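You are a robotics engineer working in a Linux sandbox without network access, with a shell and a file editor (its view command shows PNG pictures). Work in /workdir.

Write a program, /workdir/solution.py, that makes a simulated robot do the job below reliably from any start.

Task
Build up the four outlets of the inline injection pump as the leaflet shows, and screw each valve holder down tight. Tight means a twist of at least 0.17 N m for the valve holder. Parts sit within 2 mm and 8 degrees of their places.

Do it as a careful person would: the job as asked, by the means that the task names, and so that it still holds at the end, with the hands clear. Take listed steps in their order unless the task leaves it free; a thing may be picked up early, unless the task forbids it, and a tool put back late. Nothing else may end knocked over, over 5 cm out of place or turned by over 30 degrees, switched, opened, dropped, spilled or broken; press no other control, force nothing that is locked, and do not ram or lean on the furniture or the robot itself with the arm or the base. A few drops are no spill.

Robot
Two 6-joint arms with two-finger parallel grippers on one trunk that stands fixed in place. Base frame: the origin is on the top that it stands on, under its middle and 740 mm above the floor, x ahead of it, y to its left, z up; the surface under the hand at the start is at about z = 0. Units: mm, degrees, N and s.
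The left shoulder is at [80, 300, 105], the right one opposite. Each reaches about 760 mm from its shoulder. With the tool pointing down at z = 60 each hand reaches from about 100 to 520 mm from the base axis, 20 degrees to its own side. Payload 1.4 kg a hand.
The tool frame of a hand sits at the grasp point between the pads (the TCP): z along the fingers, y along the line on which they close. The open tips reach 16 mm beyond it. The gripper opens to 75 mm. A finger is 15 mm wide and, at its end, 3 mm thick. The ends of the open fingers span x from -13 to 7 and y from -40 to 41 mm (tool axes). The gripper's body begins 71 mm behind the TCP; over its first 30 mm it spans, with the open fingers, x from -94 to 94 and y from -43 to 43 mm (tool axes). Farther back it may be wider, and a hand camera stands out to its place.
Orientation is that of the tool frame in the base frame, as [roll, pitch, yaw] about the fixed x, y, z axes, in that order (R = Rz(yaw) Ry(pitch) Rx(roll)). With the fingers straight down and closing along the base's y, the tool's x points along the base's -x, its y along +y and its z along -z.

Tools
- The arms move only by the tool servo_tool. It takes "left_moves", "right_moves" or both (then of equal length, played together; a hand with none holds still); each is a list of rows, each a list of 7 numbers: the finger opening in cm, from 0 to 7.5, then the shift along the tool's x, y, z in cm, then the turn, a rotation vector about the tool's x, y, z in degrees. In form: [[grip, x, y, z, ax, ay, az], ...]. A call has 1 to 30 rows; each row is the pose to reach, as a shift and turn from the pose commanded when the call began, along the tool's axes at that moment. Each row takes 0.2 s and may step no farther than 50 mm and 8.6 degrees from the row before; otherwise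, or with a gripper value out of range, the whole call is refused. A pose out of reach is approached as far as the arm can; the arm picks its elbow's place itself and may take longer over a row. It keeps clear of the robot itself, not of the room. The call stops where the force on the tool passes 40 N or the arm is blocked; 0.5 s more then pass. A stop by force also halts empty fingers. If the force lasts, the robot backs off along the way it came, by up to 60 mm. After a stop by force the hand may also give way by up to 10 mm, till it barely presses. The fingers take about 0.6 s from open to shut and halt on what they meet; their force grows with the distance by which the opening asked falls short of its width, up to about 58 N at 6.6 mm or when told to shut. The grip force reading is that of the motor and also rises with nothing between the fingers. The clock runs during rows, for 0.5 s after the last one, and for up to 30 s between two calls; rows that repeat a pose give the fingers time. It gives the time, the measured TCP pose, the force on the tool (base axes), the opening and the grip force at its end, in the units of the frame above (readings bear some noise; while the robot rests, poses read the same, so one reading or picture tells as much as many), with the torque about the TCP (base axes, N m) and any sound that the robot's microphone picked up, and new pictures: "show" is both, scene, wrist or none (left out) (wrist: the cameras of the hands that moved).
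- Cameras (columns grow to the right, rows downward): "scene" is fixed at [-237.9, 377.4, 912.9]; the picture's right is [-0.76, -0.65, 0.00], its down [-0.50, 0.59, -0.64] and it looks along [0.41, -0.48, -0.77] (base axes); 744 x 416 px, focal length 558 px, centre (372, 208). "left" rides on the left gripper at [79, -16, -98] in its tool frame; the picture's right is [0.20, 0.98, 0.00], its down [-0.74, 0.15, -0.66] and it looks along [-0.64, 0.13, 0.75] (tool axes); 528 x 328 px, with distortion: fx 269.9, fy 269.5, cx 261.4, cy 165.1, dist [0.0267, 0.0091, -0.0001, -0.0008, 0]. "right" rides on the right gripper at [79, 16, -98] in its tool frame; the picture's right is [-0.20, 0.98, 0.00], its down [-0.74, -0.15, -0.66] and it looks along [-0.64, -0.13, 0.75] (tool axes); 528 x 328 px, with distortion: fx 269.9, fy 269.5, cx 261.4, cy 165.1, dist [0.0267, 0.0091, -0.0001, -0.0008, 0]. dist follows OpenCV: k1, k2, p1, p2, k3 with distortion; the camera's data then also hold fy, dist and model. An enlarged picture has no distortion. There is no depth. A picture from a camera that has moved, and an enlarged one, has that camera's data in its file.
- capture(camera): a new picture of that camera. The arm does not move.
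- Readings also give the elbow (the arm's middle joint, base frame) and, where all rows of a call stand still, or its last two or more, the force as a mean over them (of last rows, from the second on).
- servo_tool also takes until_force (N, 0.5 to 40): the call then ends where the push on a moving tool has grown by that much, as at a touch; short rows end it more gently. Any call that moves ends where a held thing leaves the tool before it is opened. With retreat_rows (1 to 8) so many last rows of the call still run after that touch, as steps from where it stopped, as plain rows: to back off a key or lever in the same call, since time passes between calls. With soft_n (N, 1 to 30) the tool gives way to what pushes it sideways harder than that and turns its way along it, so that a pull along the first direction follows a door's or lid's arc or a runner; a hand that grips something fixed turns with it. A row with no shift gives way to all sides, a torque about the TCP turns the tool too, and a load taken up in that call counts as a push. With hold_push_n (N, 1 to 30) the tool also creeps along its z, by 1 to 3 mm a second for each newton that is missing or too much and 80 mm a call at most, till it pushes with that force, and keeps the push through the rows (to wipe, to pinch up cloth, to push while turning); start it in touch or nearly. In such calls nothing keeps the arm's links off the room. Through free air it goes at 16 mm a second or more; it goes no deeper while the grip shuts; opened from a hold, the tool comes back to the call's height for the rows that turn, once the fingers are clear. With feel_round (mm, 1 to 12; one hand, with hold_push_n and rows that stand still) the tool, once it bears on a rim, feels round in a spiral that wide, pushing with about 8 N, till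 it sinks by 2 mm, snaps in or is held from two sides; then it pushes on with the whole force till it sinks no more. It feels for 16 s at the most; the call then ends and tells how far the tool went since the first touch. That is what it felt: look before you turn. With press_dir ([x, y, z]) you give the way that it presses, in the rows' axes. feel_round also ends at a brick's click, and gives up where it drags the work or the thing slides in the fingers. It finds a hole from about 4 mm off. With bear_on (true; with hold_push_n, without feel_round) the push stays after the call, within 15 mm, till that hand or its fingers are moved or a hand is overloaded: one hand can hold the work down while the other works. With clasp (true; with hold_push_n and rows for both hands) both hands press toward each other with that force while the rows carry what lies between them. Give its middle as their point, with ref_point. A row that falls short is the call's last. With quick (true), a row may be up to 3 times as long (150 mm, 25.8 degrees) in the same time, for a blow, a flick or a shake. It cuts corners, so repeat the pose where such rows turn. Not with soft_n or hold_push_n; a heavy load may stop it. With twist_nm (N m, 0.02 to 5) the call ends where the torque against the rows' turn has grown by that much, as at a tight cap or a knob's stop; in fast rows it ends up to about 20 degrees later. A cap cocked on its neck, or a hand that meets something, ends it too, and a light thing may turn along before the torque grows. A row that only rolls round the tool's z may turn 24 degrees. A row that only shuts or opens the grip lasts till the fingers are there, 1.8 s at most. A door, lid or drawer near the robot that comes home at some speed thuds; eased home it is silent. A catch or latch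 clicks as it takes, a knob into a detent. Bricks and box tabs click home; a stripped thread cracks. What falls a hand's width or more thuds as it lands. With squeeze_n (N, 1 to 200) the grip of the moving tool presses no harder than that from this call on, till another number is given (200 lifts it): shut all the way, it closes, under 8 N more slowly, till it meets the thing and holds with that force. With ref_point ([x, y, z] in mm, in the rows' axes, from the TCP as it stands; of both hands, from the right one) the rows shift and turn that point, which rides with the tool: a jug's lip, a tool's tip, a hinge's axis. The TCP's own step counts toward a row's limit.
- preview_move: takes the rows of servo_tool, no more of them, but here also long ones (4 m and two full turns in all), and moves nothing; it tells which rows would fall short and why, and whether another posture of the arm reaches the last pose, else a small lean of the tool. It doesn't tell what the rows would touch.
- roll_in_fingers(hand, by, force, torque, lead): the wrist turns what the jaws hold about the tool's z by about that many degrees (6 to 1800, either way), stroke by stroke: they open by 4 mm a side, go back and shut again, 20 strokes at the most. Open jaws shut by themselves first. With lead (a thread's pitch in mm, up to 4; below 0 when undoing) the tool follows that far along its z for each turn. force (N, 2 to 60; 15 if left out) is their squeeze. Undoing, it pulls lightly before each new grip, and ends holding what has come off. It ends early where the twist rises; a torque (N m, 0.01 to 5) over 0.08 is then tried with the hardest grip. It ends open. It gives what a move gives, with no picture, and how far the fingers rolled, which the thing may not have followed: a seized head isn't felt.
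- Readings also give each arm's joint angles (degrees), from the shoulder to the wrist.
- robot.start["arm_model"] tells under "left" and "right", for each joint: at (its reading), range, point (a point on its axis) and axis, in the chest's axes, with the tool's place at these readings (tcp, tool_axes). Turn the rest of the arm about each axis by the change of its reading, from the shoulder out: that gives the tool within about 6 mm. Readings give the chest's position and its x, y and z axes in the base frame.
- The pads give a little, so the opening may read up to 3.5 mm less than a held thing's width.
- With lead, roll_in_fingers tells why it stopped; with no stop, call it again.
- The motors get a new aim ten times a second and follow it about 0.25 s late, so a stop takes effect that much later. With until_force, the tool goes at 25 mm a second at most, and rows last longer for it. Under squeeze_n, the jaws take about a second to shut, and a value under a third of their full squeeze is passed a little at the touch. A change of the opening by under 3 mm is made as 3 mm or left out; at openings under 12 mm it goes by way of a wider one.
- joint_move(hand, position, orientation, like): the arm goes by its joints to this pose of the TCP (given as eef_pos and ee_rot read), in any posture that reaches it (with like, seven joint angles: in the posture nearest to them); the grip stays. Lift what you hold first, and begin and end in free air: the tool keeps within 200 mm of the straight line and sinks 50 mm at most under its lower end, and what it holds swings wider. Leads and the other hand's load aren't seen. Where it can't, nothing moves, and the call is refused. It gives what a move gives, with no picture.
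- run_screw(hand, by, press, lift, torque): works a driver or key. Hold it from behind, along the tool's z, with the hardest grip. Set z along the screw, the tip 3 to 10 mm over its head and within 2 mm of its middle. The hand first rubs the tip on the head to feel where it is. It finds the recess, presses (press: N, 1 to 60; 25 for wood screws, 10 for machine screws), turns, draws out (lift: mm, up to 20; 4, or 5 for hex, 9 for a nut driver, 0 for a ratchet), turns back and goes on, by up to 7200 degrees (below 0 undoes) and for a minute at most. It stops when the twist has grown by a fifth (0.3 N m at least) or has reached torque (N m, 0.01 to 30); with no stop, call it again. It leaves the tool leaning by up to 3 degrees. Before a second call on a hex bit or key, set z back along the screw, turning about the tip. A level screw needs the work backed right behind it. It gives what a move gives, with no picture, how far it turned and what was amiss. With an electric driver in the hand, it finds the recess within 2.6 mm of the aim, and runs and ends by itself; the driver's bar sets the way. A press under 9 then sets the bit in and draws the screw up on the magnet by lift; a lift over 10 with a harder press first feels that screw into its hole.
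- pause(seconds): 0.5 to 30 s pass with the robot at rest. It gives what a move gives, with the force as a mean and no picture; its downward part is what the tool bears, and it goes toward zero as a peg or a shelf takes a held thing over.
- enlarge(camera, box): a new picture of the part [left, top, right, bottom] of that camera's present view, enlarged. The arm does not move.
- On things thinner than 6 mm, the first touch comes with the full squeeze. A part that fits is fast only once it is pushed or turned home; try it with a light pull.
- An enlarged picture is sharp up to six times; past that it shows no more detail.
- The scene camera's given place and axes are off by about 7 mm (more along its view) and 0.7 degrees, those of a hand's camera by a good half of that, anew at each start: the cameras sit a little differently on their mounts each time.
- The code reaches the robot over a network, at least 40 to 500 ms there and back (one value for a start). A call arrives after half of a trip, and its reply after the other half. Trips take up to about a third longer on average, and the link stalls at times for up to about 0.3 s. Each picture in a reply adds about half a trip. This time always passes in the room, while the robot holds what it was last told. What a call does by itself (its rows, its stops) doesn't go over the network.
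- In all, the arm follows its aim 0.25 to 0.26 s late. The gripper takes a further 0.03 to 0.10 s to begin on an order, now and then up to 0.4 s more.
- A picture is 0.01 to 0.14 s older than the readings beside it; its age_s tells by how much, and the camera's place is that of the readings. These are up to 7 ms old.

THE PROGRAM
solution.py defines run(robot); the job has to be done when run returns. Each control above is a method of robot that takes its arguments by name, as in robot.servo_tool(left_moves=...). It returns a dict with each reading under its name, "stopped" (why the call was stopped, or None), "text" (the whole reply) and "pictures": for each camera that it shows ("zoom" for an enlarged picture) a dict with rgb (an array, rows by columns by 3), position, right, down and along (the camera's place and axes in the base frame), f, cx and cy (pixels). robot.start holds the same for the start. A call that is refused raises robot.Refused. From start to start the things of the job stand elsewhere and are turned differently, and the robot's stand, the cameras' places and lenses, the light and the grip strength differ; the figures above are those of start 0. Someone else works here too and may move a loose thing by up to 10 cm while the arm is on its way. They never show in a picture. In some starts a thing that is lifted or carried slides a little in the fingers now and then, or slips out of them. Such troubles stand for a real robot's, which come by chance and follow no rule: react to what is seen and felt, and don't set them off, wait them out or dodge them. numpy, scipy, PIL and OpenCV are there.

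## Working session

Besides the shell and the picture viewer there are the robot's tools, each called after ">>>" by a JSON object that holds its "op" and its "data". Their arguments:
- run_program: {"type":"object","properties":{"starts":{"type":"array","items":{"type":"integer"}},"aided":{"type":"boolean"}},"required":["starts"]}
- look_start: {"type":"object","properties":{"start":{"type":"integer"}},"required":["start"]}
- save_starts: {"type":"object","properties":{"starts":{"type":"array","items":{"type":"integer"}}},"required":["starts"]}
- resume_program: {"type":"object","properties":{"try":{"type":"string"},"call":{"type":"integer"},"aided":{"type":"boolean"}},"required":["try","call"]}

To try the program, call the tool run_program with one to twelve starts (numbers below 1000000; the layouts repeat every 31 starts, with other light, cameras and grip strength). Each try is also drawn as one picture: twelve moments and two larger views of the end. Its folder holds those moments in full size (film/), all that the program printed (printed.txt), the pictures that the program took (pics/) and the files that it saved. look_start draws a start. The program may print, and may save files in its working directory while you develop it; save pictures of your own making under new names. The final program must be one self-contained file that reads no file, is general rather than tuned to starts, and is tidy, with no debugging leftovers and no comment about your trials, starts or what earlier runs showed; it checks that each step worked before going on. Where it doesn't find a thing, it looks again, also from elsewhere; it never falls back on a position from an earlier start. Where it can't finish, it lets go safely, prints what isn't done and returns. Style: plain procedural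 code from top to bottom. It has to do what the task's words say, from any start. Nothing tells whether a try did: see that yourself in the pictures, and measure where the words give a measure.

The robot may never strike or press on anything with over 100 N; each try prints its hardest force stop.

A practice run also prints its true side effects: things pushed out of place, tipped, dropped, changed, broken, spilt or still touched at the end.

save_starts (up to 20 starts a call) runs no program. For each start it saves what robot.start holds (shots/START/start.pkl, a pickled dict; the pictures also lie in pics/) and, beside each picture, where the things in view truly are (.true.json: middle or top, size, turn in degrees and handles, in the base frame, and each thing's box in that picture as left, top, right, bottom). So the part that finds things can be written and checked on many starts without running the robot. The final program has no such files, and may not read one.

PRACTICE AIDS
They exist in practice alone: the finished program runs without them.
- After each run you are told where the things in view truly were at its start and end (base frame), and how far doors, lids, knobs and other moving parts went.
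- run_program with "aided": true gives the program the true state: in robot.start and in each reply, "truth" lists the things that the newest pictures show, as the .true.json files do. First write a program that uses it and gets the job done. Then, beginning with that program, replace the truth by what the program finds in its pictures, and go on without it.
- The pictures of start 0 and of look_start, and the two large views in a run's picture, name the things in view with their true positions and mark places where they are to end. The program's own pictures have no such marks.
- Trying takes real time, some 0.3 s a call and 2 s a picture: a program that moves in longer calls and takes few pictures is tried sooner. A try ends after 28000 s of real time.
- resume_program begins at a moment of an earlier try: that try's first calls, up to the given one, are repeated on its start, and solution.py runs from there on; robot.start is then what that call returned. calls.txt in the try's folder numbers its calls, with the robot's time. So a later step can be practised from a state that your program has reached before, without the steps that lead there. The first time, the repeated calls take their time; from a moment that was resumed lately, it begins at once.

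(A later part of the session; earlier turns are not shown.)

```bash
cd /workdir; wc -l src/*.py; cat src/e_moves.py
```

```text
   82 src/a_geometry.py
  186 src/b_shapes.py
  202 src/c_vision.py
  129 src/d_arm.py
  253 src/e_moves.py
  210 src/f_looks.py
  216 src/g_survey.py
  185 src/h_plan.py
  300 src/i_handle.py
  249 src/j_search.py
  101 src/m_main.py
 2113 total
# ---------------------------------------------------------------- moves

def reading():
    T = pose(S.reply[S.arm.hand + '_eef_pos'])
    T[:3, :3] = Rotation.from_euler('xyz', S.reply[S.arm.hand + '_ee_rot'], degrees=True).as_matrix()
    return T


def note(reply):
    """Take in a reply. The joint angles are made finer by the reading of the tool's pose."""
    S.reply, hand = reply, S.arm.hand
    q = np.array(reply[hand + '_joint angles'])[JOINTS]
    fine = solve(chain, reading(), q, np.array([q - 3, q + 3]))
    S.q, S.width = q if fine is None else fine, reply[hand + '_width']


def tool():
    return tool_at(S.q)


def fingertips():
    return apply(tool(), (0, 0, TIP))


def between(waypoints, mm, degrees):
    """Joint angles along the waypoints, in steps no longer than given."""
    steps = []
    for a, b in zip(waypoints, waypoints[1:]):
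        poses = [chain(q)[0] for q in np.linspace(a, b, 5)]
        size = [untwist(inv(A) @ B) for A, B in zip(poses, poses[1:])]
        n = int(4 * max(max(norm(d[:3]) / mm, norm(d[3:]) / degrees) for d in size)) + 1
        steps += list(np.linspace(a, b, n + 1)[1:])
    return steps


def rows_for(steps, opening):
    """The robot's rows for the steps. A turn that passes 180 degrees is carried on."""
    origin, rows = inv(chain(S.aim)[0]), [np.zeros(7)]
    for q in steps:
        d = untwist(origin @ chain(q)[0])
        turn = min((d[3:], d[3:] - 360 * unit(d[3:])), key=lambda turn: norm(turn - rows[-1][4:]))
        rows.append(np.r_[opening / 10, d[:3] / 10, turn])
    return {S.arm.hand + '_moves': np.array(rows[1:]).tolist()}


def play(steps, opening=None, **options):
    """Run through the joint angles, a row each. A part that gets lost is a trouble, and so is a stop not asked for.

    Rows count from the joints' last aim. Noting that as nearer to where they are makes up for some of their lag.
    """
    S.opening = opening or S.opening
    steps = between([S.aim] + list(steps), 45, 8.2)
    for k in range(0, len(steps), 30):
        asked = {key: value for key, value in options.items() if key != 'show' or k + 30 >= len(steps)}
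        note(S.robot.servo_tool(**rows_for(steps[k:k + 30], S.opening), **asked))
        S.aim = S.q if S.reply['stopped'] else steps[k:k + 30][-1]
        if S.held and S.width < S.opening + 2:
            name, S.held, S.in_vain, point = S.held.kind.name, None, [], fingertips()
            floor = floor_under(point[None])[0]
            S.last_seen = np.r_[point[:2], floor + 5] if point[2] < floor + 50 else None
            raise RuntimeError(f'a {name} has slipped out of the fingers')
        if S.reply['stopped'] and 'twist_nm' in options:
            return
        if S.reply['stopped'] or 'would meet' in S.reply['text']:
            S.barred.append(S.q)
            S.knocked = bool(S.reply['stopped'])
            raise RuntimeError('the arm has been stopped on its way')
    S.aim = S.q + 0.75 * np.clip(S.aim - S.q, -0.7, 0.7)


def allowed(way):
    """Whether the robot would go the whole way without coming too near itself, with its fingers as they stand."""
    steps = between(way, 60, 20)
    rows = rows_for(steps[::-1 - len(steps) // 30][::-1], min(75, S.width))
    return 'short' not in S.robot.preview_move(**rows)['text']


def narrow(opening):
    if not S.held and S.width > opening + 4:
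        play([S.aim] * 3, opening)


def clamp(width, **options):
    play([S.aim] * 3, width - 7, squeeze_n=SQUEEZE, **options)


def let_go(opening, **options):
    S.held = None
    play([S.aim] * 3, min(opening, 75), squeeze_n=200, **options)


def straight(goal, mm=8.0):
    """Joint angles along the straight line to the goal, as far as the arm reaches."""
    steps, start = [S.q], tool()
    d = untwist(inv(start) @ goal)
    for share in np.linspace(0, 1, int(max(norm(d[:3]) / mm, norm(d[3:]) / 5)) + 2)[1:]:
        q = joints_for(start @ twist(d * share), steps[-1], 0.0)
        if q is None:
            break
        steps.append(q)
    return steps[1:] or steps


def rise(height):
    play(straight(shifted(tool(), height)))


def creep(goal, **options):
    steps = straight(goal, 1.5)
    play(steps + steps[-1:], **options)


def stir(goal, **options):
    """Circle about the goal, ever wider and then ever closer."""
    radii = np.interp(range(25), (0, 9, 15, 24), (0.5, 3, 3, 0))
    play([straight(pose(apply(flat(0, 0, 0, 60 * n), (r, 0, 0))) @ goal)[-1] for n, r in enumerate(radii)], **options)


def rocking(q):
    """Joint angles that rock about q ever less. That frees the joints of most of the lag that friction has left."""
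    return [q + share * np.array([0.5, 0.4, -0.8, 0.6, 0.8, 0.8]) for share in (1, -0.8, 0.6, -0.4, 0.2, 0)]


def settle(goal, slack=0.8):
    """Go to the goal, and again, ever less strictly, till friction leaves the fingertips within the slack of it."""
    q = joints_for(goal, S.q, 0.0)
    need(q is not None, 'a place is out of reach')
    for n in range(5):
        play(straight(goal, 6)[:-1] + rocking(q))
        off = norm(fingertips() - apply(goal, (0, 0, TIP)))
        if off < slack * (1 + n / 3) or n and off > 4.5:
            break


# ---------------------------------------------------------------- keeping clear

def pose_of(part):
    return part.anchor.pose @ part.place


def things(spare=None):
    """The pump, the board and the parts whose places are known, as (pose, shape)."""
    return [(a.pose, a.form) for a in (S.pump, S.board)] + [
        (pose_of(p), p.kind.form) for p in S.parts if p.anchor and p is not spare]


def furniture():
    return [(pose(foot_of(S.arm)), ARM_FOOT), (pose(foot_of(S.other)), IDLE_ARM), (flat(0, 0), MAST)]


def obstacles(spare=None):
    """All that the hand keeps clear of. Behind the work, where the leaflets lean, it does not go at all."""
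    back = max(apply(S.board.pose, BOARD.corners)[:, 0].max(), S.pump.pose[0, 3] + 90, S.back)
    return things(spare) + furniture() + [(flat(0, 0), TABLE), (flat(back, 0), LEAFLETS)]


def unseen():
    """The space over the table in which the parts that are still missing may stand."""
    return [(flat(0, 0, 45), TABLE)] if missing() else []


def hand_points(width):
    """Points over the hand, in the tool frame, from the fingertips back."""
    points = []
    for z in (TIP, 13, 7, 0, -7, -14, -21, -28, -34, -40, -44, -47, -50, -53, -56, -66):
        back = np.interp(-z, (-TIP, 4, 28, 43, 47, 56), (-5.6, -21, -42, -66, -77, -95))
        across = np.linspace(back, 6.5, 4 + int(-back / 12)) if z > 0 or z % 2 == 0 else (back, 6.5)
        for y in (width / 2, width / 2 + np.interp(-z, (-TIP, 5, 46, 66), (3, 6.6, 24, 30))):
            points += [(x, s * y, z) for x in across for s in (1, -1)]
    points += [(x, y, z) for x in np.linspace(-95, 8, 8) for y in np.linspace(-43, 43, 7) for z in (-68, -92)]
    points += [np.add(p, (-43, 0, 0)) for z in (-120, -155, -190) for p in polygon(32, z, 6)]
    points += [S.camera[:3, 3] + (3, 0, -12) + s * 18 * axis for axis in np.eye(3) for s in (1, -1)]
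    return np.array(points, float)


def clearance(q, points, solids, least):
    """The hand's room at q, as a multiple of what it should have: least at the fingertips, more behind them. Clutter
    may be tall, and only fingers at close work may go low over it."""
    T, joints = true_chain(q)[:2]
    p, upper = apply(S.fix @ T, points), joints[2] - joints[1]
    over = over_clutter(p) & ((points[:, 2] < -15) | (least > 2))
    above = np.interp(p[over, 2].min(initial=999), (39 + 3 * least, 40 + 3 * least, 140, 160), (0, 0.6, 0.7, 9))
    along = np.clip((p - joints[1]) @ upper / (upper @ upper), 0, 1)
    own = min(norm(p - joints[1] - np.outer(along, upper), axis=1).min() - 36, distances(p, furniture()[:1]).min())
    forearm = distances(np.linspace(joints[2], joints[4], 12), solids).min() - 32
    room = distances(p, solids) / (least + 0.07 * np.clip(12 - points[:, 2], 0, 80))
    return min(room.min(), above, own / 20, forearm / 10, *(norm(q - barred) / 15 for barred in S.barred))


def raised(q, height, out):
    """Joint angles with the tool lifted from q to a height, and on the slant so far out from the arm's foot."""
    T = tool_at(q)
    away, up = (T[:3, 3] - foot_of(S.arm)) * (1, 1, 0), height - T[2, 3]
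    return within_reach(pose(unit(away) * np.clip(out - norm(away), 0, up) + (0, 0, up)) @ T, q) if up > 0 else q


def free_ways(start, goal):
    """Ways between two postures that go up, across and down, if need be swung out from the mast. The lowest roomy ones
    come first, and then the tight ones."""
    points, solids, tight, enough = hand_points(S.width), obstacles(), [], 0.3
    if S.held:
        points = np.vstack([points, apply(inv(S.hold), S.held.kind.form.corners[::3])])
    ends = [tool_at(q)[:3, 3] for q in (start, goal)]
    near_foot = min(norm((end - foot_of(S.arm))[:2]) for end in ends) < 140
    tops_at = functools.cache(lambda height, out: [raised(q, height, out) for q in (start, goal)])
    heights = (0, 45, 60, 80, 100, 130, 160, 185, 205, 225, 245, 265)
    for swung, height, out in itertools.product((180, 60, 30), heights, (0, 170)[:1 + near_foot]):
        tops = tops_at(height, out)
        if max(abs(q[0]) for q in tops) < swung < 180 or height + out and tops[0] is start and tops[1] is goal:
            continue
        across = [tops[0], *(np.r_[np.clip(q[0], -swung, swung), q[1:]] for q in tops), tops[1]]
        upright = [q for q in between([start, tops[0]], 14, 8) + between([tops[1], goal], 14, 8)
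                   if norm(ends - tool_at(q)[:3, 3], axis=1).min() > 12]
        least = 1
        for room in itertools.chain((clearance(q, points, solids + unseen(), 9) for q in between(across, 14, 8)),
                                    (2 * clearance(q, points, solids, 1.5) for q in upright)):
            least = min(least, room)
            if least < enough:
                break
        else:
            if least == 1:
                yield [start, *across, goal]
            else:
                tight, enough = [[start, *across, goal]] + tight, min(1, least + 0.05)
    yield from tight


def route(goal, begun=()):
    """The first free way to a posture that the robot allows, or None. It may go on from a way already begun."""
    *lead, start = begun or [S.q]
    ways = (lead + way for way in free_ways(start, goal))
    return next((way for way in itertools.islice(ways, 5) if allowed(way)), None)


def follow(way, opening=None, **options):
    """Go along the way, and set the fingers to the opening at its end."""
    corners = [q for k, q in enumerate(way) if k == 0 or norm(q - way[k - 1]) > 1e-6]
    play(sum((between([a, b], 30, 7) + [b] for a, b in zip(corners, corners[1:])), []))
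    play(rocking(way[-1]), opening, **options)


def travel(goal, opening=None, **options):
    """Go to a pose of the tool, leaned as its reach asks, by the lowest free way."""
    narrow(opening or 75)
    S.fix = np.eye(4)
    q = within_reach(goal)
    way = norm((tool_at(q) - goal)[:3, 3]) < 20 and route(q)
    if not way:
        S.barred.append(q)
        raise RuntimeError('there is no free way')
    follow(way, opening, **options)
```

```bash
cd /workdir; cat src/i_handle.py
```

```text
# ---------------------------------------------------------------- taking and setting down

def put(part, T):
    """Note the part's pose. On the board it goes with the board."""
    u, v, _ = apply(inv(S.board.pose), middle_of(part.kind, T))
    part.anchor, part.bore = S.board if abs(u) < 100 and abs(v) < 95 else S.table, None
    part.place, S.back = inv(part.anchor.pose) @ T, max(S.back, T[0, 3] + 30)


def lose(part, how):
    """Give up what is known of the part's place, so that it is looked for anew."""
    S.last_seen, S.in_vain, part.anchor, part.bore = middle_of(part.kind, pose_of(part)), [], None, None
    raise RuntimeError(f'a {part.kind.name} {how}')


def watch(part, first=False, shift=np.eye(4)):
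    """Look at a part that is about to be taken, and note just where it is. On the table it is its own landmark."""
    k, T, on_table = part.kind, shift @ pose_of(part), part.anchor is S.table
    if on_table and not first:
        pics = pictures(middle_of(k, T), 2.6)
    else:
        pics = look(part.anchor, middle_of(k, T), 2.6, first)
    if first:
        seen_at = apply(align(pics[1], [(T, k.form)], things(part), 3), middle_of(k, T))
        T = pose((seen_at - middle_of(k, T)) * (1, 1, 0)) @ T
    found = refit(pics, part, T, (1.5, 1.5, 0.7 if on_table else 0.05, 0.2, 0.2, 4), (2.5, 2, 1.5, 1, 0.6, 0.4))
    part.place = inv(part.anchor.pose) @ found.pose
    return found.score > 0.33 or found.count < 20


def take(part, turn, hold, width):
    """Line the open fingers up with the part by eye, close them and lift it. Tips that come down to the top on which it
    rests may meet that a little early."""
    k, goal, part.tries = part.kind, pose_of(part) @ turn @ hold, part.tries + 1
    early = max(0, 1.5 - distances(apply(goal, hand_points(width + 4)[:16]), obstacles(part)).min())
    over = max(apply(pose_of(part), k.form.corners)[:, 2].max() + 10, 70) - apply(goal, (0, 0, TIP))[2]
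    travel(shifted(goal, over), opening_for(k, width), show='wrist')
    there = watch(part, first=True)
    if there:
        play(straight(shifted(pose_of(part) @ turn @ hold, 5)))
    for leeway in (1, 1.2, 1.4, 1.6, 1.8):
        if there:
            settle(pose_of(part) @ turn @ hold, 0.8 + early)
            there = watch(part)
        error = untwist(inv(pose_of(part) @ turn @ hold) @ tool())
        short = -error[2] - early
        if norm(error[:2]) < leeway and max(error[2], short) < leeway * k.bite / 4.5:
            break
    if not there:
        S.barred.append(S.q)
        lose(part, 'is not where it was')
    need(norm(error[:2]) < 2.6 and error[2] < 2.6 and short < k.bite / 2, f'the fingers did not get round a {k.name}')
    clamp(width, show='wrist')
    need(-3.5 < S.width - width < 4, f'the fingers did not close on a {k.name}')
    off_centre = apply(inv(tool()) @ pose_of(part) @ turn @ hold, (0, 0, TIP - k.bite))[1]
    watch(part, shift=pose(-off_centre * tool()[:3, 1]))
    S.hold = inv(pose_of(part) @ turn) @ tool()
    S.held, part.anchor, part.misses = part, None, 0
    rise(36 if k.form is BARREL else 15)


def carry(goal):
    """Take the held part to the goal: low as far as a free spot on the way, so as not to go high over other parts."""
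    S.fix = np.eye(4)
    here, there = tool()[:3, 3], goal[:3, 3]
    detour, place = cheapest((norm((p - here)[:2]) + norm((p - there)[:2]) - norm((there - here)[:2]), p)
                             for p in free_spots(14))
    way = None
    if detour < 200 and floor_under(here[None])[0] > 0:
        turned_with_arm = flat(*place[:2], here[2], bearing(place) - bearing(here)) @ pose(-here) @ tool()
        low = route(within_reach(turned_with_arm))
        way = low and route(within_reach(goal), low[:-1])
    if way:
        follow(way, show='wrist')
    else:
        travel(goal, show='wrist')


def set_aside():
    """Set the held part down on the bare table, standing if that can be done, and see how it has come to rest."""
    k, solids = S.held.kind, obstacles()
    P = place_to_stand(k, S.hold, solids)
    if P is None:
        P = place_to_lie(k, S.hold, solids)
    need(P is not None, f'there is no place to set a {k.name} down')
    travel(shifted(P @ S.hold, 15), show='wrist')
    check_hold(look(S.table, middle_of(k, P) + (0, 0, 15), 2.3))
    creep(P @ S.hold)
    let_go(S.width + 10)
    rise(k.height + 10)
    need(examine(middle_of(k, P)), f'a {k.name} that was set down is not there')


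# ---------------------------------------------------------------- into the bore

PECKS = [(0, 0), (0, 0)] + [(r * np.cos(a), 0.7 * r * np.sin(a)) for r in (1.1, 2.3)
                            for a in np.radians((0, 180, 60, 240, 120, 300))]


def foot_in_bore(i):
    """Look at the held part over bore i. Gives where its foot is, from the middle of the mouth."""
    check_hold(look(S.pump, apply(tool(), (0, 0, TIP + 4)), 2.4))
    return (inv(bore(i)) @ tool() @ inv(S.hold))[:3, 3]


def lower(i, yaw):
    """Lower the held part into bore i. Where it catches it is drawn back and tried a little to the side."""
    k, part = S.held.kind, S.held
    part.misses += 1
    carry(bore(i, k.gates[0] + 7, yaw) @ S.hold)
    check_hold(look(S.pump, apply(tool(), (0, 0, TIP + 4)), 2.4, learn=True))
    for gate in k.gates:
        for x, y in PECKS:
            aim_at = bore(i, 0, yaw) @ pose((x, y, 0))
            for _ in range(2):
                settle(shifted(aim_at, gate + 2.5) @ S.hold)
                if norm(foot_in_bore(i)[:2] - apply(inv(bore(i)), aim_at[:3, 3])[:2]) < 0.8:
                    break
            depth = max(gate - 3.5, release_height(k, S.hold))
            creep(shifted(aim_at, depth) @ S.hold, show='wrist')
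            foot = foot_in_bore(i)
            if k.form is HOLDER and gate == k.gates[-1] and foot[2] > depth + 1.5:
                stir(shifted(aim_at, depth + 0.8) @ S.hold, show='wrist')
                foot = foot_in_bore(i)
            if foot[2] < depth + 1.5 and (gate > k.gates[-1] or norm(foot[:2]) < 2.1):
                break
            rise(3)
        else:
            raise RuntimeError(f'a {k.name} does not go into bore {i + 1}')
    if depth > release_height(k, S.hold) + 0.5:
        creep(shifted(aim_at, release_height(k, S.hold)) @ S.hold)


def seat(part, i):
    part.anchor, part.bore, part.done, part.place = S.pump, i, False, flat(BORES[i], 0, part.kind.seat)
    S.barred, S.refused = [], []


def washer_height(pic, part):
    """How far over its seat the washer is, by where the picture shows copper. Infinite if none shows in the bore."""
    eye, mouth, overlaps = pic.camera[:3, 3], bore(part.bore), []
    places = apply(mouth, grid((0, 0), (17, 17), 0.5, 0).reshape(-1, 3))
    red = sample(pic.rgb, project(pic, places)[None])[0] @ (1, 0, -1) * (colours(pic, places)[:, 1] > S.beige[1] + 0.25)
    copper = red > 0.55 * np.percentile(red, 97)
    for height in np.arange(0, 15, 1.5):
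        points = eye + (places - eye) * (mouth[2, 3] - 7 + height - eye[2]) / (mouth[2, 3] - eye[2])
        face = (abs(norm(points[:, :2] - mouth[:2, 3], axis=1) - 9.3) < 1.85) & ~hidden(points, eye, things(part))
        overlaps.append((np.sum(face & copper) / (np.sum(face | copper) + 1), height))
    overlap, height = max(overlaps)
    return height if overlap > 0.4 else np.inf


def sits(part):
    """Look into the part's bore at a slant. Tells whether it sits there as it should."""
    rim = apply(bore(part.bore), polygon(9, -7, 12))
    for pics in views_of(rim, 1, (150, 180), things()[:1], 4, 19):
        if not locate(pics, S.pump).good:
            return False
        if part.kind.form is WASHER:
            return washer_height(pics[1], part) < part.kind.play
        found = refit(pics, part, pose_of(part), (0.4, 0.4, 2, 1, 1, 0.01), (3, 2, 1, 0.6, 0.4))
        return found.score * plausible(pics[1:], part, found.pose) > 0.45 and found.x[2] < part.kind.play
    return False


def tap(part, liked):
    """Press a valve or a washer that has caught in the mouth down with the fingertips, one each side of the valve.
    They come at about the liked yaw."""
    i, points, solids, options = part.bore, hand_points(17.5), obstacles(part), []
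    for tilt, yaw in itertools.product((0, 4, 8, 12, 16), range(0, 360, 15)):
        hold = hold_of(KINDS[2], tilt)
        touch = bore(i, -lowest_finger(hold), yaw) @ hold
        options.append((cost_of(touch, (2, 18), points, solids) + tilt / 2 + (wrap(yaw - liked, 180) / 15) ** 2, touch))
    cost, touch = cheapest(options)
    if cost < np.inf:
        travel(shifted(touch, 24), 17.5, show='wrist')
        look(S.pump, bore(i)[:3, 3])
        settle(shifted(touch, 18))
        look(S.pump, bore(i)[:3, 3])
        creep(shifted(touch, -1.5))
        rise(25)


def confirm(part):
    """See that a part that has been set into its bore sits there. If it does not, find where it is."""
    k, i, part.done = part.kind, part.bore, True
    if sits(part):
        return
    for yaw in (90, 150) if k.form is VALVE or k.form is WASHER else ():
        tap(part, yaw)
        if sits(part):
            return
    part.anchor = part.bore = None
    found = examine(bore(i)[:3, 3])
    need(found and found.bore == i, f'a {k.name} does not sit in bore {i + 1}')
    found.done = True


def fit_part(i, yaw):
    """Set the held part into bore i and let go."""
    part, k = S.held, S.held.kind
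    lower(i, yaw)
    if k.form is HOLDER:
        return start_thread(i, yaw)
    let_go(k.width + 7)
    seat(part, i)
    rise(k.height - k.waist + 15)
    calibrate()


# ---------------------------------------------------------------- screwing

PITCH = 1.5


def arc(i, hold, start, end):
    """Joint angles that take the hand about bore i from one (height, yaw) of the holder to another."""
    steps = [S.q]
    for z, yaw in np.linspace(start, end, int(abs(end[1] - start[1]) / 7) + 2)[1:]:
        steps.append(joints_for(bore(i, z, yaw) @ hold, steps[-1], 0.0))
        need(steps[-1] is not None, 'a turn is out of reach')
    return steps[1:]


def turn_holder(i, hold, z, angle, **options):
    """Turn the gripped holder clockwise by the angle, following its thread. Gives its height and yaw after that."""
    start = yaw_of(inv(bore(i)) @ tool() @ inv(hold))
    play(arc(i, hold, (z, start), (z - PITCH * angle / 360, start - angle)), **options)
    end = start - angle + wrap(yaw_of(inv(bore(i)) @ tool() @ inv(hold)) - start + angle)
    return z - PITCH * (start - end) / 360, end


def start_thread(i, yaw):
    """Give the held holder, which bears on its thread, a first turn before letting go."""
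    part, last = S.held, min(swing(i, S.hold, obstacles()) + [yaw - 10])
    z, end = turn_holder(i, S.hold, part.kind.release, min(120, yaw - last), twist_nm=0.3)
    let_go(33)
    seat(part, i)
    part.place = flat(BORES[i], 0, z + 0.5, end)


def watch_holder(part, learn=False):
    """Look at a holder in its bore. Gives its height and the yaw of its flats."""
    pics = look(S.pump, middle_of(part.kind, pose_of(part)), 2.3, learn)
    starts = [pose_of(part) @ flat(0, 0, 0, yaw) for yaw in (0, 20, 40)]
    found = max((refit(pics, part, T, (0.2, 0.2, 1, 0.2, 0.2, 6), (2, 1.5, 1, 0.6, 0.4)) for T in starts),
                key=lambda found: found.score)
    if found.score < 0.35:
        lose(part, 'is not in its bore')
    seen = inv(S.pump.pose) @ found.pose
    part.place = flat(BORES[part.bore], 0, seen[2, 3], yaw_of(seen))
    return seen[2, 3], yaw_of(seen)


def twist_felt():
    return S.reply[S.arm.hand + '_moment'][2]


def screw(part):
    """Screw a holder down stroke by stroke, and then in small steps till its twist is well over what is asked."""
    i, k, solids = part.bore, part.kind, obstacles(part)
    holds = [hold_of(k, tilt) for tilt in (0, 4, 8, 12, 16, 20, 25)]
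    _, hold, yaws = cheapest((n - min(len(yaws), 19), hold, yaws)
                             for n, hold in enumerate(holds) for yaws in [swing(i, hold, solids)])
    need(len(yaws) > 8, f'the hand cannot turn a holder in bore {i + 1}')

    def farthest_back(flats):
        return yaws[0] + 2 - (yaws[0] + 2 - flats) % 60

    z, flats = part.place[2, 3], yaw_of(part.place)
    now = inv(bore(i, z)) @ tool() @ inv(hold)
    if norm(apply(now, (0, 0, k.waist)) - (0, 0, k.waist)) > 8 or S.width < 30:
        now = flat(0, 0, 0, farthest_back(flats))
        travel(bore(i, z + 32, yaw_of(now)) @ hold, 33, show='wrist')
        z, flats = watch_holder(part)
    play(straight(bore(i, z, yaw_of(now)) @ hold))
    for stroke in range(40):
        now = yaws[0] - 130 + wrap(yaw_of(inv(bore(i)) @ tool() @ inv(hold)) - yaws[0] + 130)
        back, wary = arc(i, hold, (z, now), (z, farthest_back(flats))), stroke % 5 == 0 or stroke == 1
        play(back + rocking(back[-1]), show='wrist' if wary else 'none')
        if wary:
            z, flats = watch_holder(part, learn=True)
            settle(bore(i, z, farthest_back(flats)) @ hold, 1.5)
        clamp(k.width)
        start, idle = farthest_back(flats), twist_felt()
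        z, flats = turn_holder(i, hold, z, min(180, start - yaws[-1]), twist_nm=0.3)
        while S.reply['stopped'] or twist_felt() - idle > 0.12:
            flats = flats + 360 * round((start - 90 - flats) / 360)
            part.done = z < k.seat + 1.5 and twist_felt() - idle > 0.34
            if part.done or flats < yaws[-1] or S.width > k.width + 1:
                break
            z, flats = turn_holder(i, hold, z, 5)
        let_go(33)
        part.place = flat(BORES[i], 0, z, flats)
        if part.done:
            rise(35)
            return calibrate()
    raise RuntimeError(f'the valve holder in bore {i + 1} does not get tight')
```

```bash
cd /workdir; cat src/m_main.py; cat src/h_plan.py
```

```text
# ---------------------------------------------------------------- the job

def take_one(k, i):
    """Take the nearest part of a kind that can be gripped for bore i, or else one that can be gripped at all."""
    S.fix, free = np.eye(4), [p for p in S.parts if p.kind is k and p.anchor and p.bore is None]
    need(free, f'no {k.name} is to be found')
    free.sort(key=lambda p: (p.tries // 2, norm(pose_of(p)[:3, 3] - foot_of(S.arm))))
    for direct, part in itertools.product((True, False), free):
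        grip = grip_for_bore(part, i) if direct else grip_to_set_aside(part)
        if grip:
            return take(part, *grip)
    S.barred, S.refused = [], []
    lose(part, 'lies where the fingers cannot get at it')


def advance():
    """Do the next piece of the job: all four of a kind before the next kind, the far bore first. False when done."""
    for p in S.parts:
        if p.bore is not None and not p.done:
            (screw if p.kind.form is HOLDER else confirm)(p)
            return True
    stage, _, i = min((sum(p.bore == i for p in S.parts), -norm(bore(i)[:2, 3] - S.board.pose[:2, 3]), i)
                      for i in range(4))
    if stage == len(KINDS):
        return False
    k = KINDS[stage]
    if not S.held:
        for spring in [p for p in S.parts if p.bore == i and p.kind.form is SPRING]:
            confirm(spring)
        take_one(k, i)
    cost, yaw = into_bore(k, S.hold, i, obstacles())
    if cost < np.inf and S.held.kind is k and S.held.misses < 2:
        fit_part(i, yaw)
    else:
        tries = S.held.tries
        set_aside()
        need(tries < 6, f'a {k.name} is hard to get into bore {i + 1}')
    return True


def recover(point):
    """After a trouble at the point: draw the hand out and up, and see anew where things are."""
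    if not S.held and S.opening < 40:
        let_go(S.width + 8)
    rise(max(15, floor_under(point[None])[0] + (55 if S.held else 30) - fingertips()[2]))
    if S.moved:
        anchor, S.moved = S.moved, None
        find_again(anchor)
    if S.last_seen is not None and missing():
        place, S.last_seen = S.last_seen, None
        examine(place)
    if not S.held and (missing() or S.knocked):
        S.knocked = False
        take_stock(point)


def build():
    """Work on till the job is done or too much has gone wrong."""
    trouble_at, troubles = None, 0
    for _ in range(160):
        try:
            if trouble_at is not None:
                recover(trouble_at)
                trouble_at = None
            if not advance():
                return
        except Exception as trouble:
            print(f'Trouble: {trouble}.')
            trouble_at, troubles = fingertips(), troubles + 1
            need(troubles < 20, 'too much has gone wrong')


def withdraw():
    """Set down what is held, and take the hand clear of the work."""
    if S.held:
        set_aside()
    travel(pose(foot_of(S.arm) + (210, 0, 215)) @ FLIP, 75)


def attempt(step):
    try:
        step()
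    except Exception as trouble:
        print(f'Stopped: {trouble}.')
        return False
    return True


def run(robot):
    begin(robot)
    if attempt(survey):
        attempt(build)
    for _ in range(3):
        if attempt(withdraw):
            break
    for i in range(4):
        lacking = [k.name for k in KINDS[sum(p.bore == i for p in S.parts):]]
        if lacking:
            print(f'Not done: outlet {i + 1} lacks its {", ".join(lacking)}.')
        elif not all(p.done for p in S.parts if p.bore == i):
            print(f'Not done: the valve holder of outlet {i + 1} is not tight.')
# ---------------------------------------------------------------- planning grips
# A hold is the tool's pose in the frame of the part between the fingers. The fingers close along the part's y and may
# be tilted about that line: for reach, or to take up a part that lies.

TILTS = [0] + [s * tilt for tilt in (4, 8, 12, 16, 20, 25, 30, 36, 42, 48, 55, 63, 72, 85, 100, 115, 130, 150)
               for s in (1, -1)]
NO_WAY = (np.inf, None)


def cheapest(options):
    return min(options, key=lambda option: option[0], default=NO_WAY)


def ranked(options):
    return sorted((option for option in options if option[0] < np.inf), key=lambda option: option[0])


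def hold_of(k, tilt, share=1.0, roll=0, waist=None):
    """The hold at a tilt, with a share of the full bite, at the part's waist or at another height. Tilted fingers take
    a washer near their lower corner."""
    aside = np.clip(-tilt / 4, -3, 3) if k.form is WASHER else 0
    pinch = pose((0, 0, waist or k.waist), (0, -tilt, 0)) @ FLIP
    return pinch @ flat(aside - 0.4, 0, share * k.bite - TIP, roll)


def styles(k):
    """The ways to lay the fingers on a kind of part, the plainest first: tilt, roll, and the height and width there.

    From the side, a valve is taken by its flange. Any part can be taken by its ends, and a holder by its neck.
    """
    by_side = [(tilt, 0, *((2.2, 22) if k.form is VALVE and abs(tilt) > 30 else (k.waist, k.width))) for tilt in TILTS]
    by_ends = [(90, roll, k.height / 2, k.height) for roll in (90, -90)]
    return by_side + by_ends + [(tilt, 0, 43.5, 12) for tilt in TILTS[:21] if k.form is HOLDER]


def cost_of(T, rises, points, solids):
    """How awkward the tool's pose and the rises above it are; infinite if out of reach or without room. A part is
    never held just as planned, so more is asked before it is taken than after."""
    if T[2, 2] > -0.4 or abs(wrap(bearing(T[:3, 3]) - yaw_of(T) + 180)) > 135:
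        return np.inf
    if distances(apply(shifted(T, rises[0]), points[::3]), solids).min() < 0:
        return np.inf
    q, room, spare = None, 2.5, 10
    for height in rises:
        q = joints_for(shifted(T, height), q, 1.0 if S.held else 3.0)
        if q is None:
            return np.inf
        room, spare = min(room, clearance(q, points, solids, 0.8)), min(spare, np.abs(q - S.arm.limits).min())
        if room < (0.25 if S.held else 0.55):
            return np.inf
    return 10 / room ** 2 + 10 / spare ** 2 + (q[5] / 100) ** 2


def out_of_sight(k, P, T):
    """The share of a part at pose P that the pump hides from the camera as the tool comes down to pose T."""
    top = apply(P, k.form.corners[::7] + (0, 0, 0.5))
    return np.mean([hidden(top, apply(shifted(T, height), S.camera[:3, 3]), things()[:1]) for height in (0, 50)])


def opening_for(k, width):
    return width + (11 if k.form is HOLDER else 8)


def permitted(T, opening):
    """Whether the robot lets the tool come down to pose T and a little beyond, if that folds the arm tightly."""
    q = within_reach(pose(3 * unit(foot_of(S.arm) - T[:3, 3]) - (0, 0, 3)) @ T)
    if q[2] > 125 and all(norm(q - refused) > 3 for refused in S.refused):
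        narrow(opening)
        if allowed([S.q, raised(q, 150, 170), raised(q, 90, 0), q]):
            return True
        S.refused.append(q)
    return q[2] <= 125


def grips(k, P, solids, most_tilt=180):
    """The ways to take a part at pose P, the straightest first: cost, turn of the part's frame, hold and width."""
    lean = lean_of(P)
    turns = [flat(0, 0, 0, yaw + np.degrees(np.arctan2(P[2, 1], P[2, 0])) * (lean >= 30)) for yaw in range(0, 360, 10)]
    if k.reversible and lean > 60:
        turns += [pose((0, 0, k.height)) @ FLIP @ turn for turn in turns]
    turns = [turn for turn in turns if abs((P @ turn)[2, 1]) < 0.55]
    for tilt, roll, waist, width in styles(k):
        by_flats = k.form is HOLDER and lean < 30 and width == k.width
        points = np.vstack([hand_points(opening_for(k, width)), hand_points(width - 2)[:48]])
        for share in (1.0, 0.6, 0.25) if abs(tilt) <= most_tilt else ():
            hold = hold_of(k, tilt, share, roll, waist)
            options = ranked((cost_of(P @ turn @ hold, (1, 15, 36)[:2 + (k.form is BARREL)], points, solids)
                              + 30 * (P @ turn)[2, 1] ** 2 + 20 * out_of_sight(k, P, P @ turn @ hold), turn)
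                             for turn in turns[::6 if by_flats else 1])
            cost, turn = next((option for option in options
                               if permitted(P @ option[1] @ hold, opening_for(k, width))), NO_WAY)
            if cost < np.inf:
                yield cost + (abs(tilt) + abs(roll)) / 3 + (1 - share) * 180 / k.bite ** 2, turn, hold, width
                break


def lowest_finger(hold):
    points = apply(hold, hand_points(22))
    return points[norm(points[:, :2], axis=1) < 32, 2].min()


def release_height(k, hold):
    return max(k.release, 0.4 - lowest_finger(hold))


def swing(i, hold, solids):
    """The longest row of yaws, falling, through which the hand can turn a holder in bore i."""
    points, rows = hand_points(33), [[]]
    for yaw in bearing(bore(i)[:3, 3]) - yaw_of(S.pump.pose) + np.arange(130, -131, -10):
        if cost_of(bore(i, 0, yaw) @ hold, (-6, 3), points, solids) < np.inf:
            rows[-1].append(yaw)
        else:
            rows.append([])
    return max(rows, key=len)


def into_bore(k, hold, i, solids):
    """The cost and the best yaw for setting a part that is held so into bore i."""
    release, points = release_height(k, hold), hand_points(k.width + 8)
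    if release > k.gates[-1] - (0.5 if S.held else 1.5):
        return NO_WAY
    if k.form is HOLDER:
        yaws = swing(i, hold, solids)
        likings = [(yaw, max(0, 120 - yaw + yaws[-1]) / 10) for yaw in yaws[:-6]]
    else:
        likings = [(yaw, (wrap(yaw - 90) / 60) ** 2) for yaw in range(0, 360, 10)]
    return cheapest((cost_of(bore(i, 0, yaw) @ hold, (release + 1.2, k.gates[0] + 7), points, solids) + liking, yaw)
                    for yaw, liking in likings)


def places_aside(k, hold, leans, solids):
    """The poses on the bare table at which a part that is held so can be set down at one of the leans."""
    points, spots = hand_points(32), free_spots(8)
    for lean in np.copysign(leans, hold[0, 2]):
        for place in spots:
            poses = [pose(place) @ resting(k, lean, heading) for heading in range(0, 360, 15)]
            for _, P in ranked((cost_of(P @ hold, (1.5, 25), points, solids), P) for P in poses):
                if permitted(P @ hold, 32):
                    yield P


def place_to_stand(k, hold, solids):
    return next(places_aside(k, hold, (0, k.slack / 2, k.slack), solids), None)


def place_to_lie(k, hold, solids):
    """The place to lay the part down from which it is best taken up so as to stand it."""
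    places = itertools.islice(places_aside(k, hold, k.rests[1:2], solids), 30)
    options = ranked((cost, P, next_hold) for P in places
                     for cost, _, next_hold, _ in itertools.islice(grips(k, P, solids, 50 + k.slack), 3))
    return next((P for _, P, next_hold in options if place_to_stand(k, next_hold, solids) is not None), None)


def grips_on(part, solids):
    """The ways to take the part where it is. One that seems to have sunk into its top is taken to rest on it."""
    corners = apply(pose_of(part), part.kind.form.corners)
    low = corners[corners[:, 2] < corners[:, 2].min() + 1]
    sunk = np.median(floor_under(low) - low[:, 2])
    if 0 < sunk < 7:
        part.place = shifted(part.place, sunk + 0.4)
    return grips(part.kind, pose_of(part), solids)


def grip_for_bore(part, i):
    """How to grip the part so that it goes into bore i, or None."""
    solids, best = obstacles(part), NO_WAY
    for cost, *grip in grips_on(part, solids):
        tilt = lean_of(grip[1] @ FLIP)
        if best[0] < 5 + tilt / 3 or tilt > 60 or grip[2] < part.kind.width:
            break
        cost += into_bore(part.kind, grip[1], i, solids)[0]
        best = cheapest([best, (cost, grip)])
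    return best[1]


def grip_to_set_aside(part):
    """How to grip the part so that it can be set down to be gripped anew, or None."""
    solids = obstacles(part)
    options = ranked(grips_on(part, solids))[:6]
    for place_for, (_, *grip) in itertools.product((place_to_stand, place_to_lie), options):
        if place_for(part.kind, grip[1], solids) is not None:
            return grip
    return None
```

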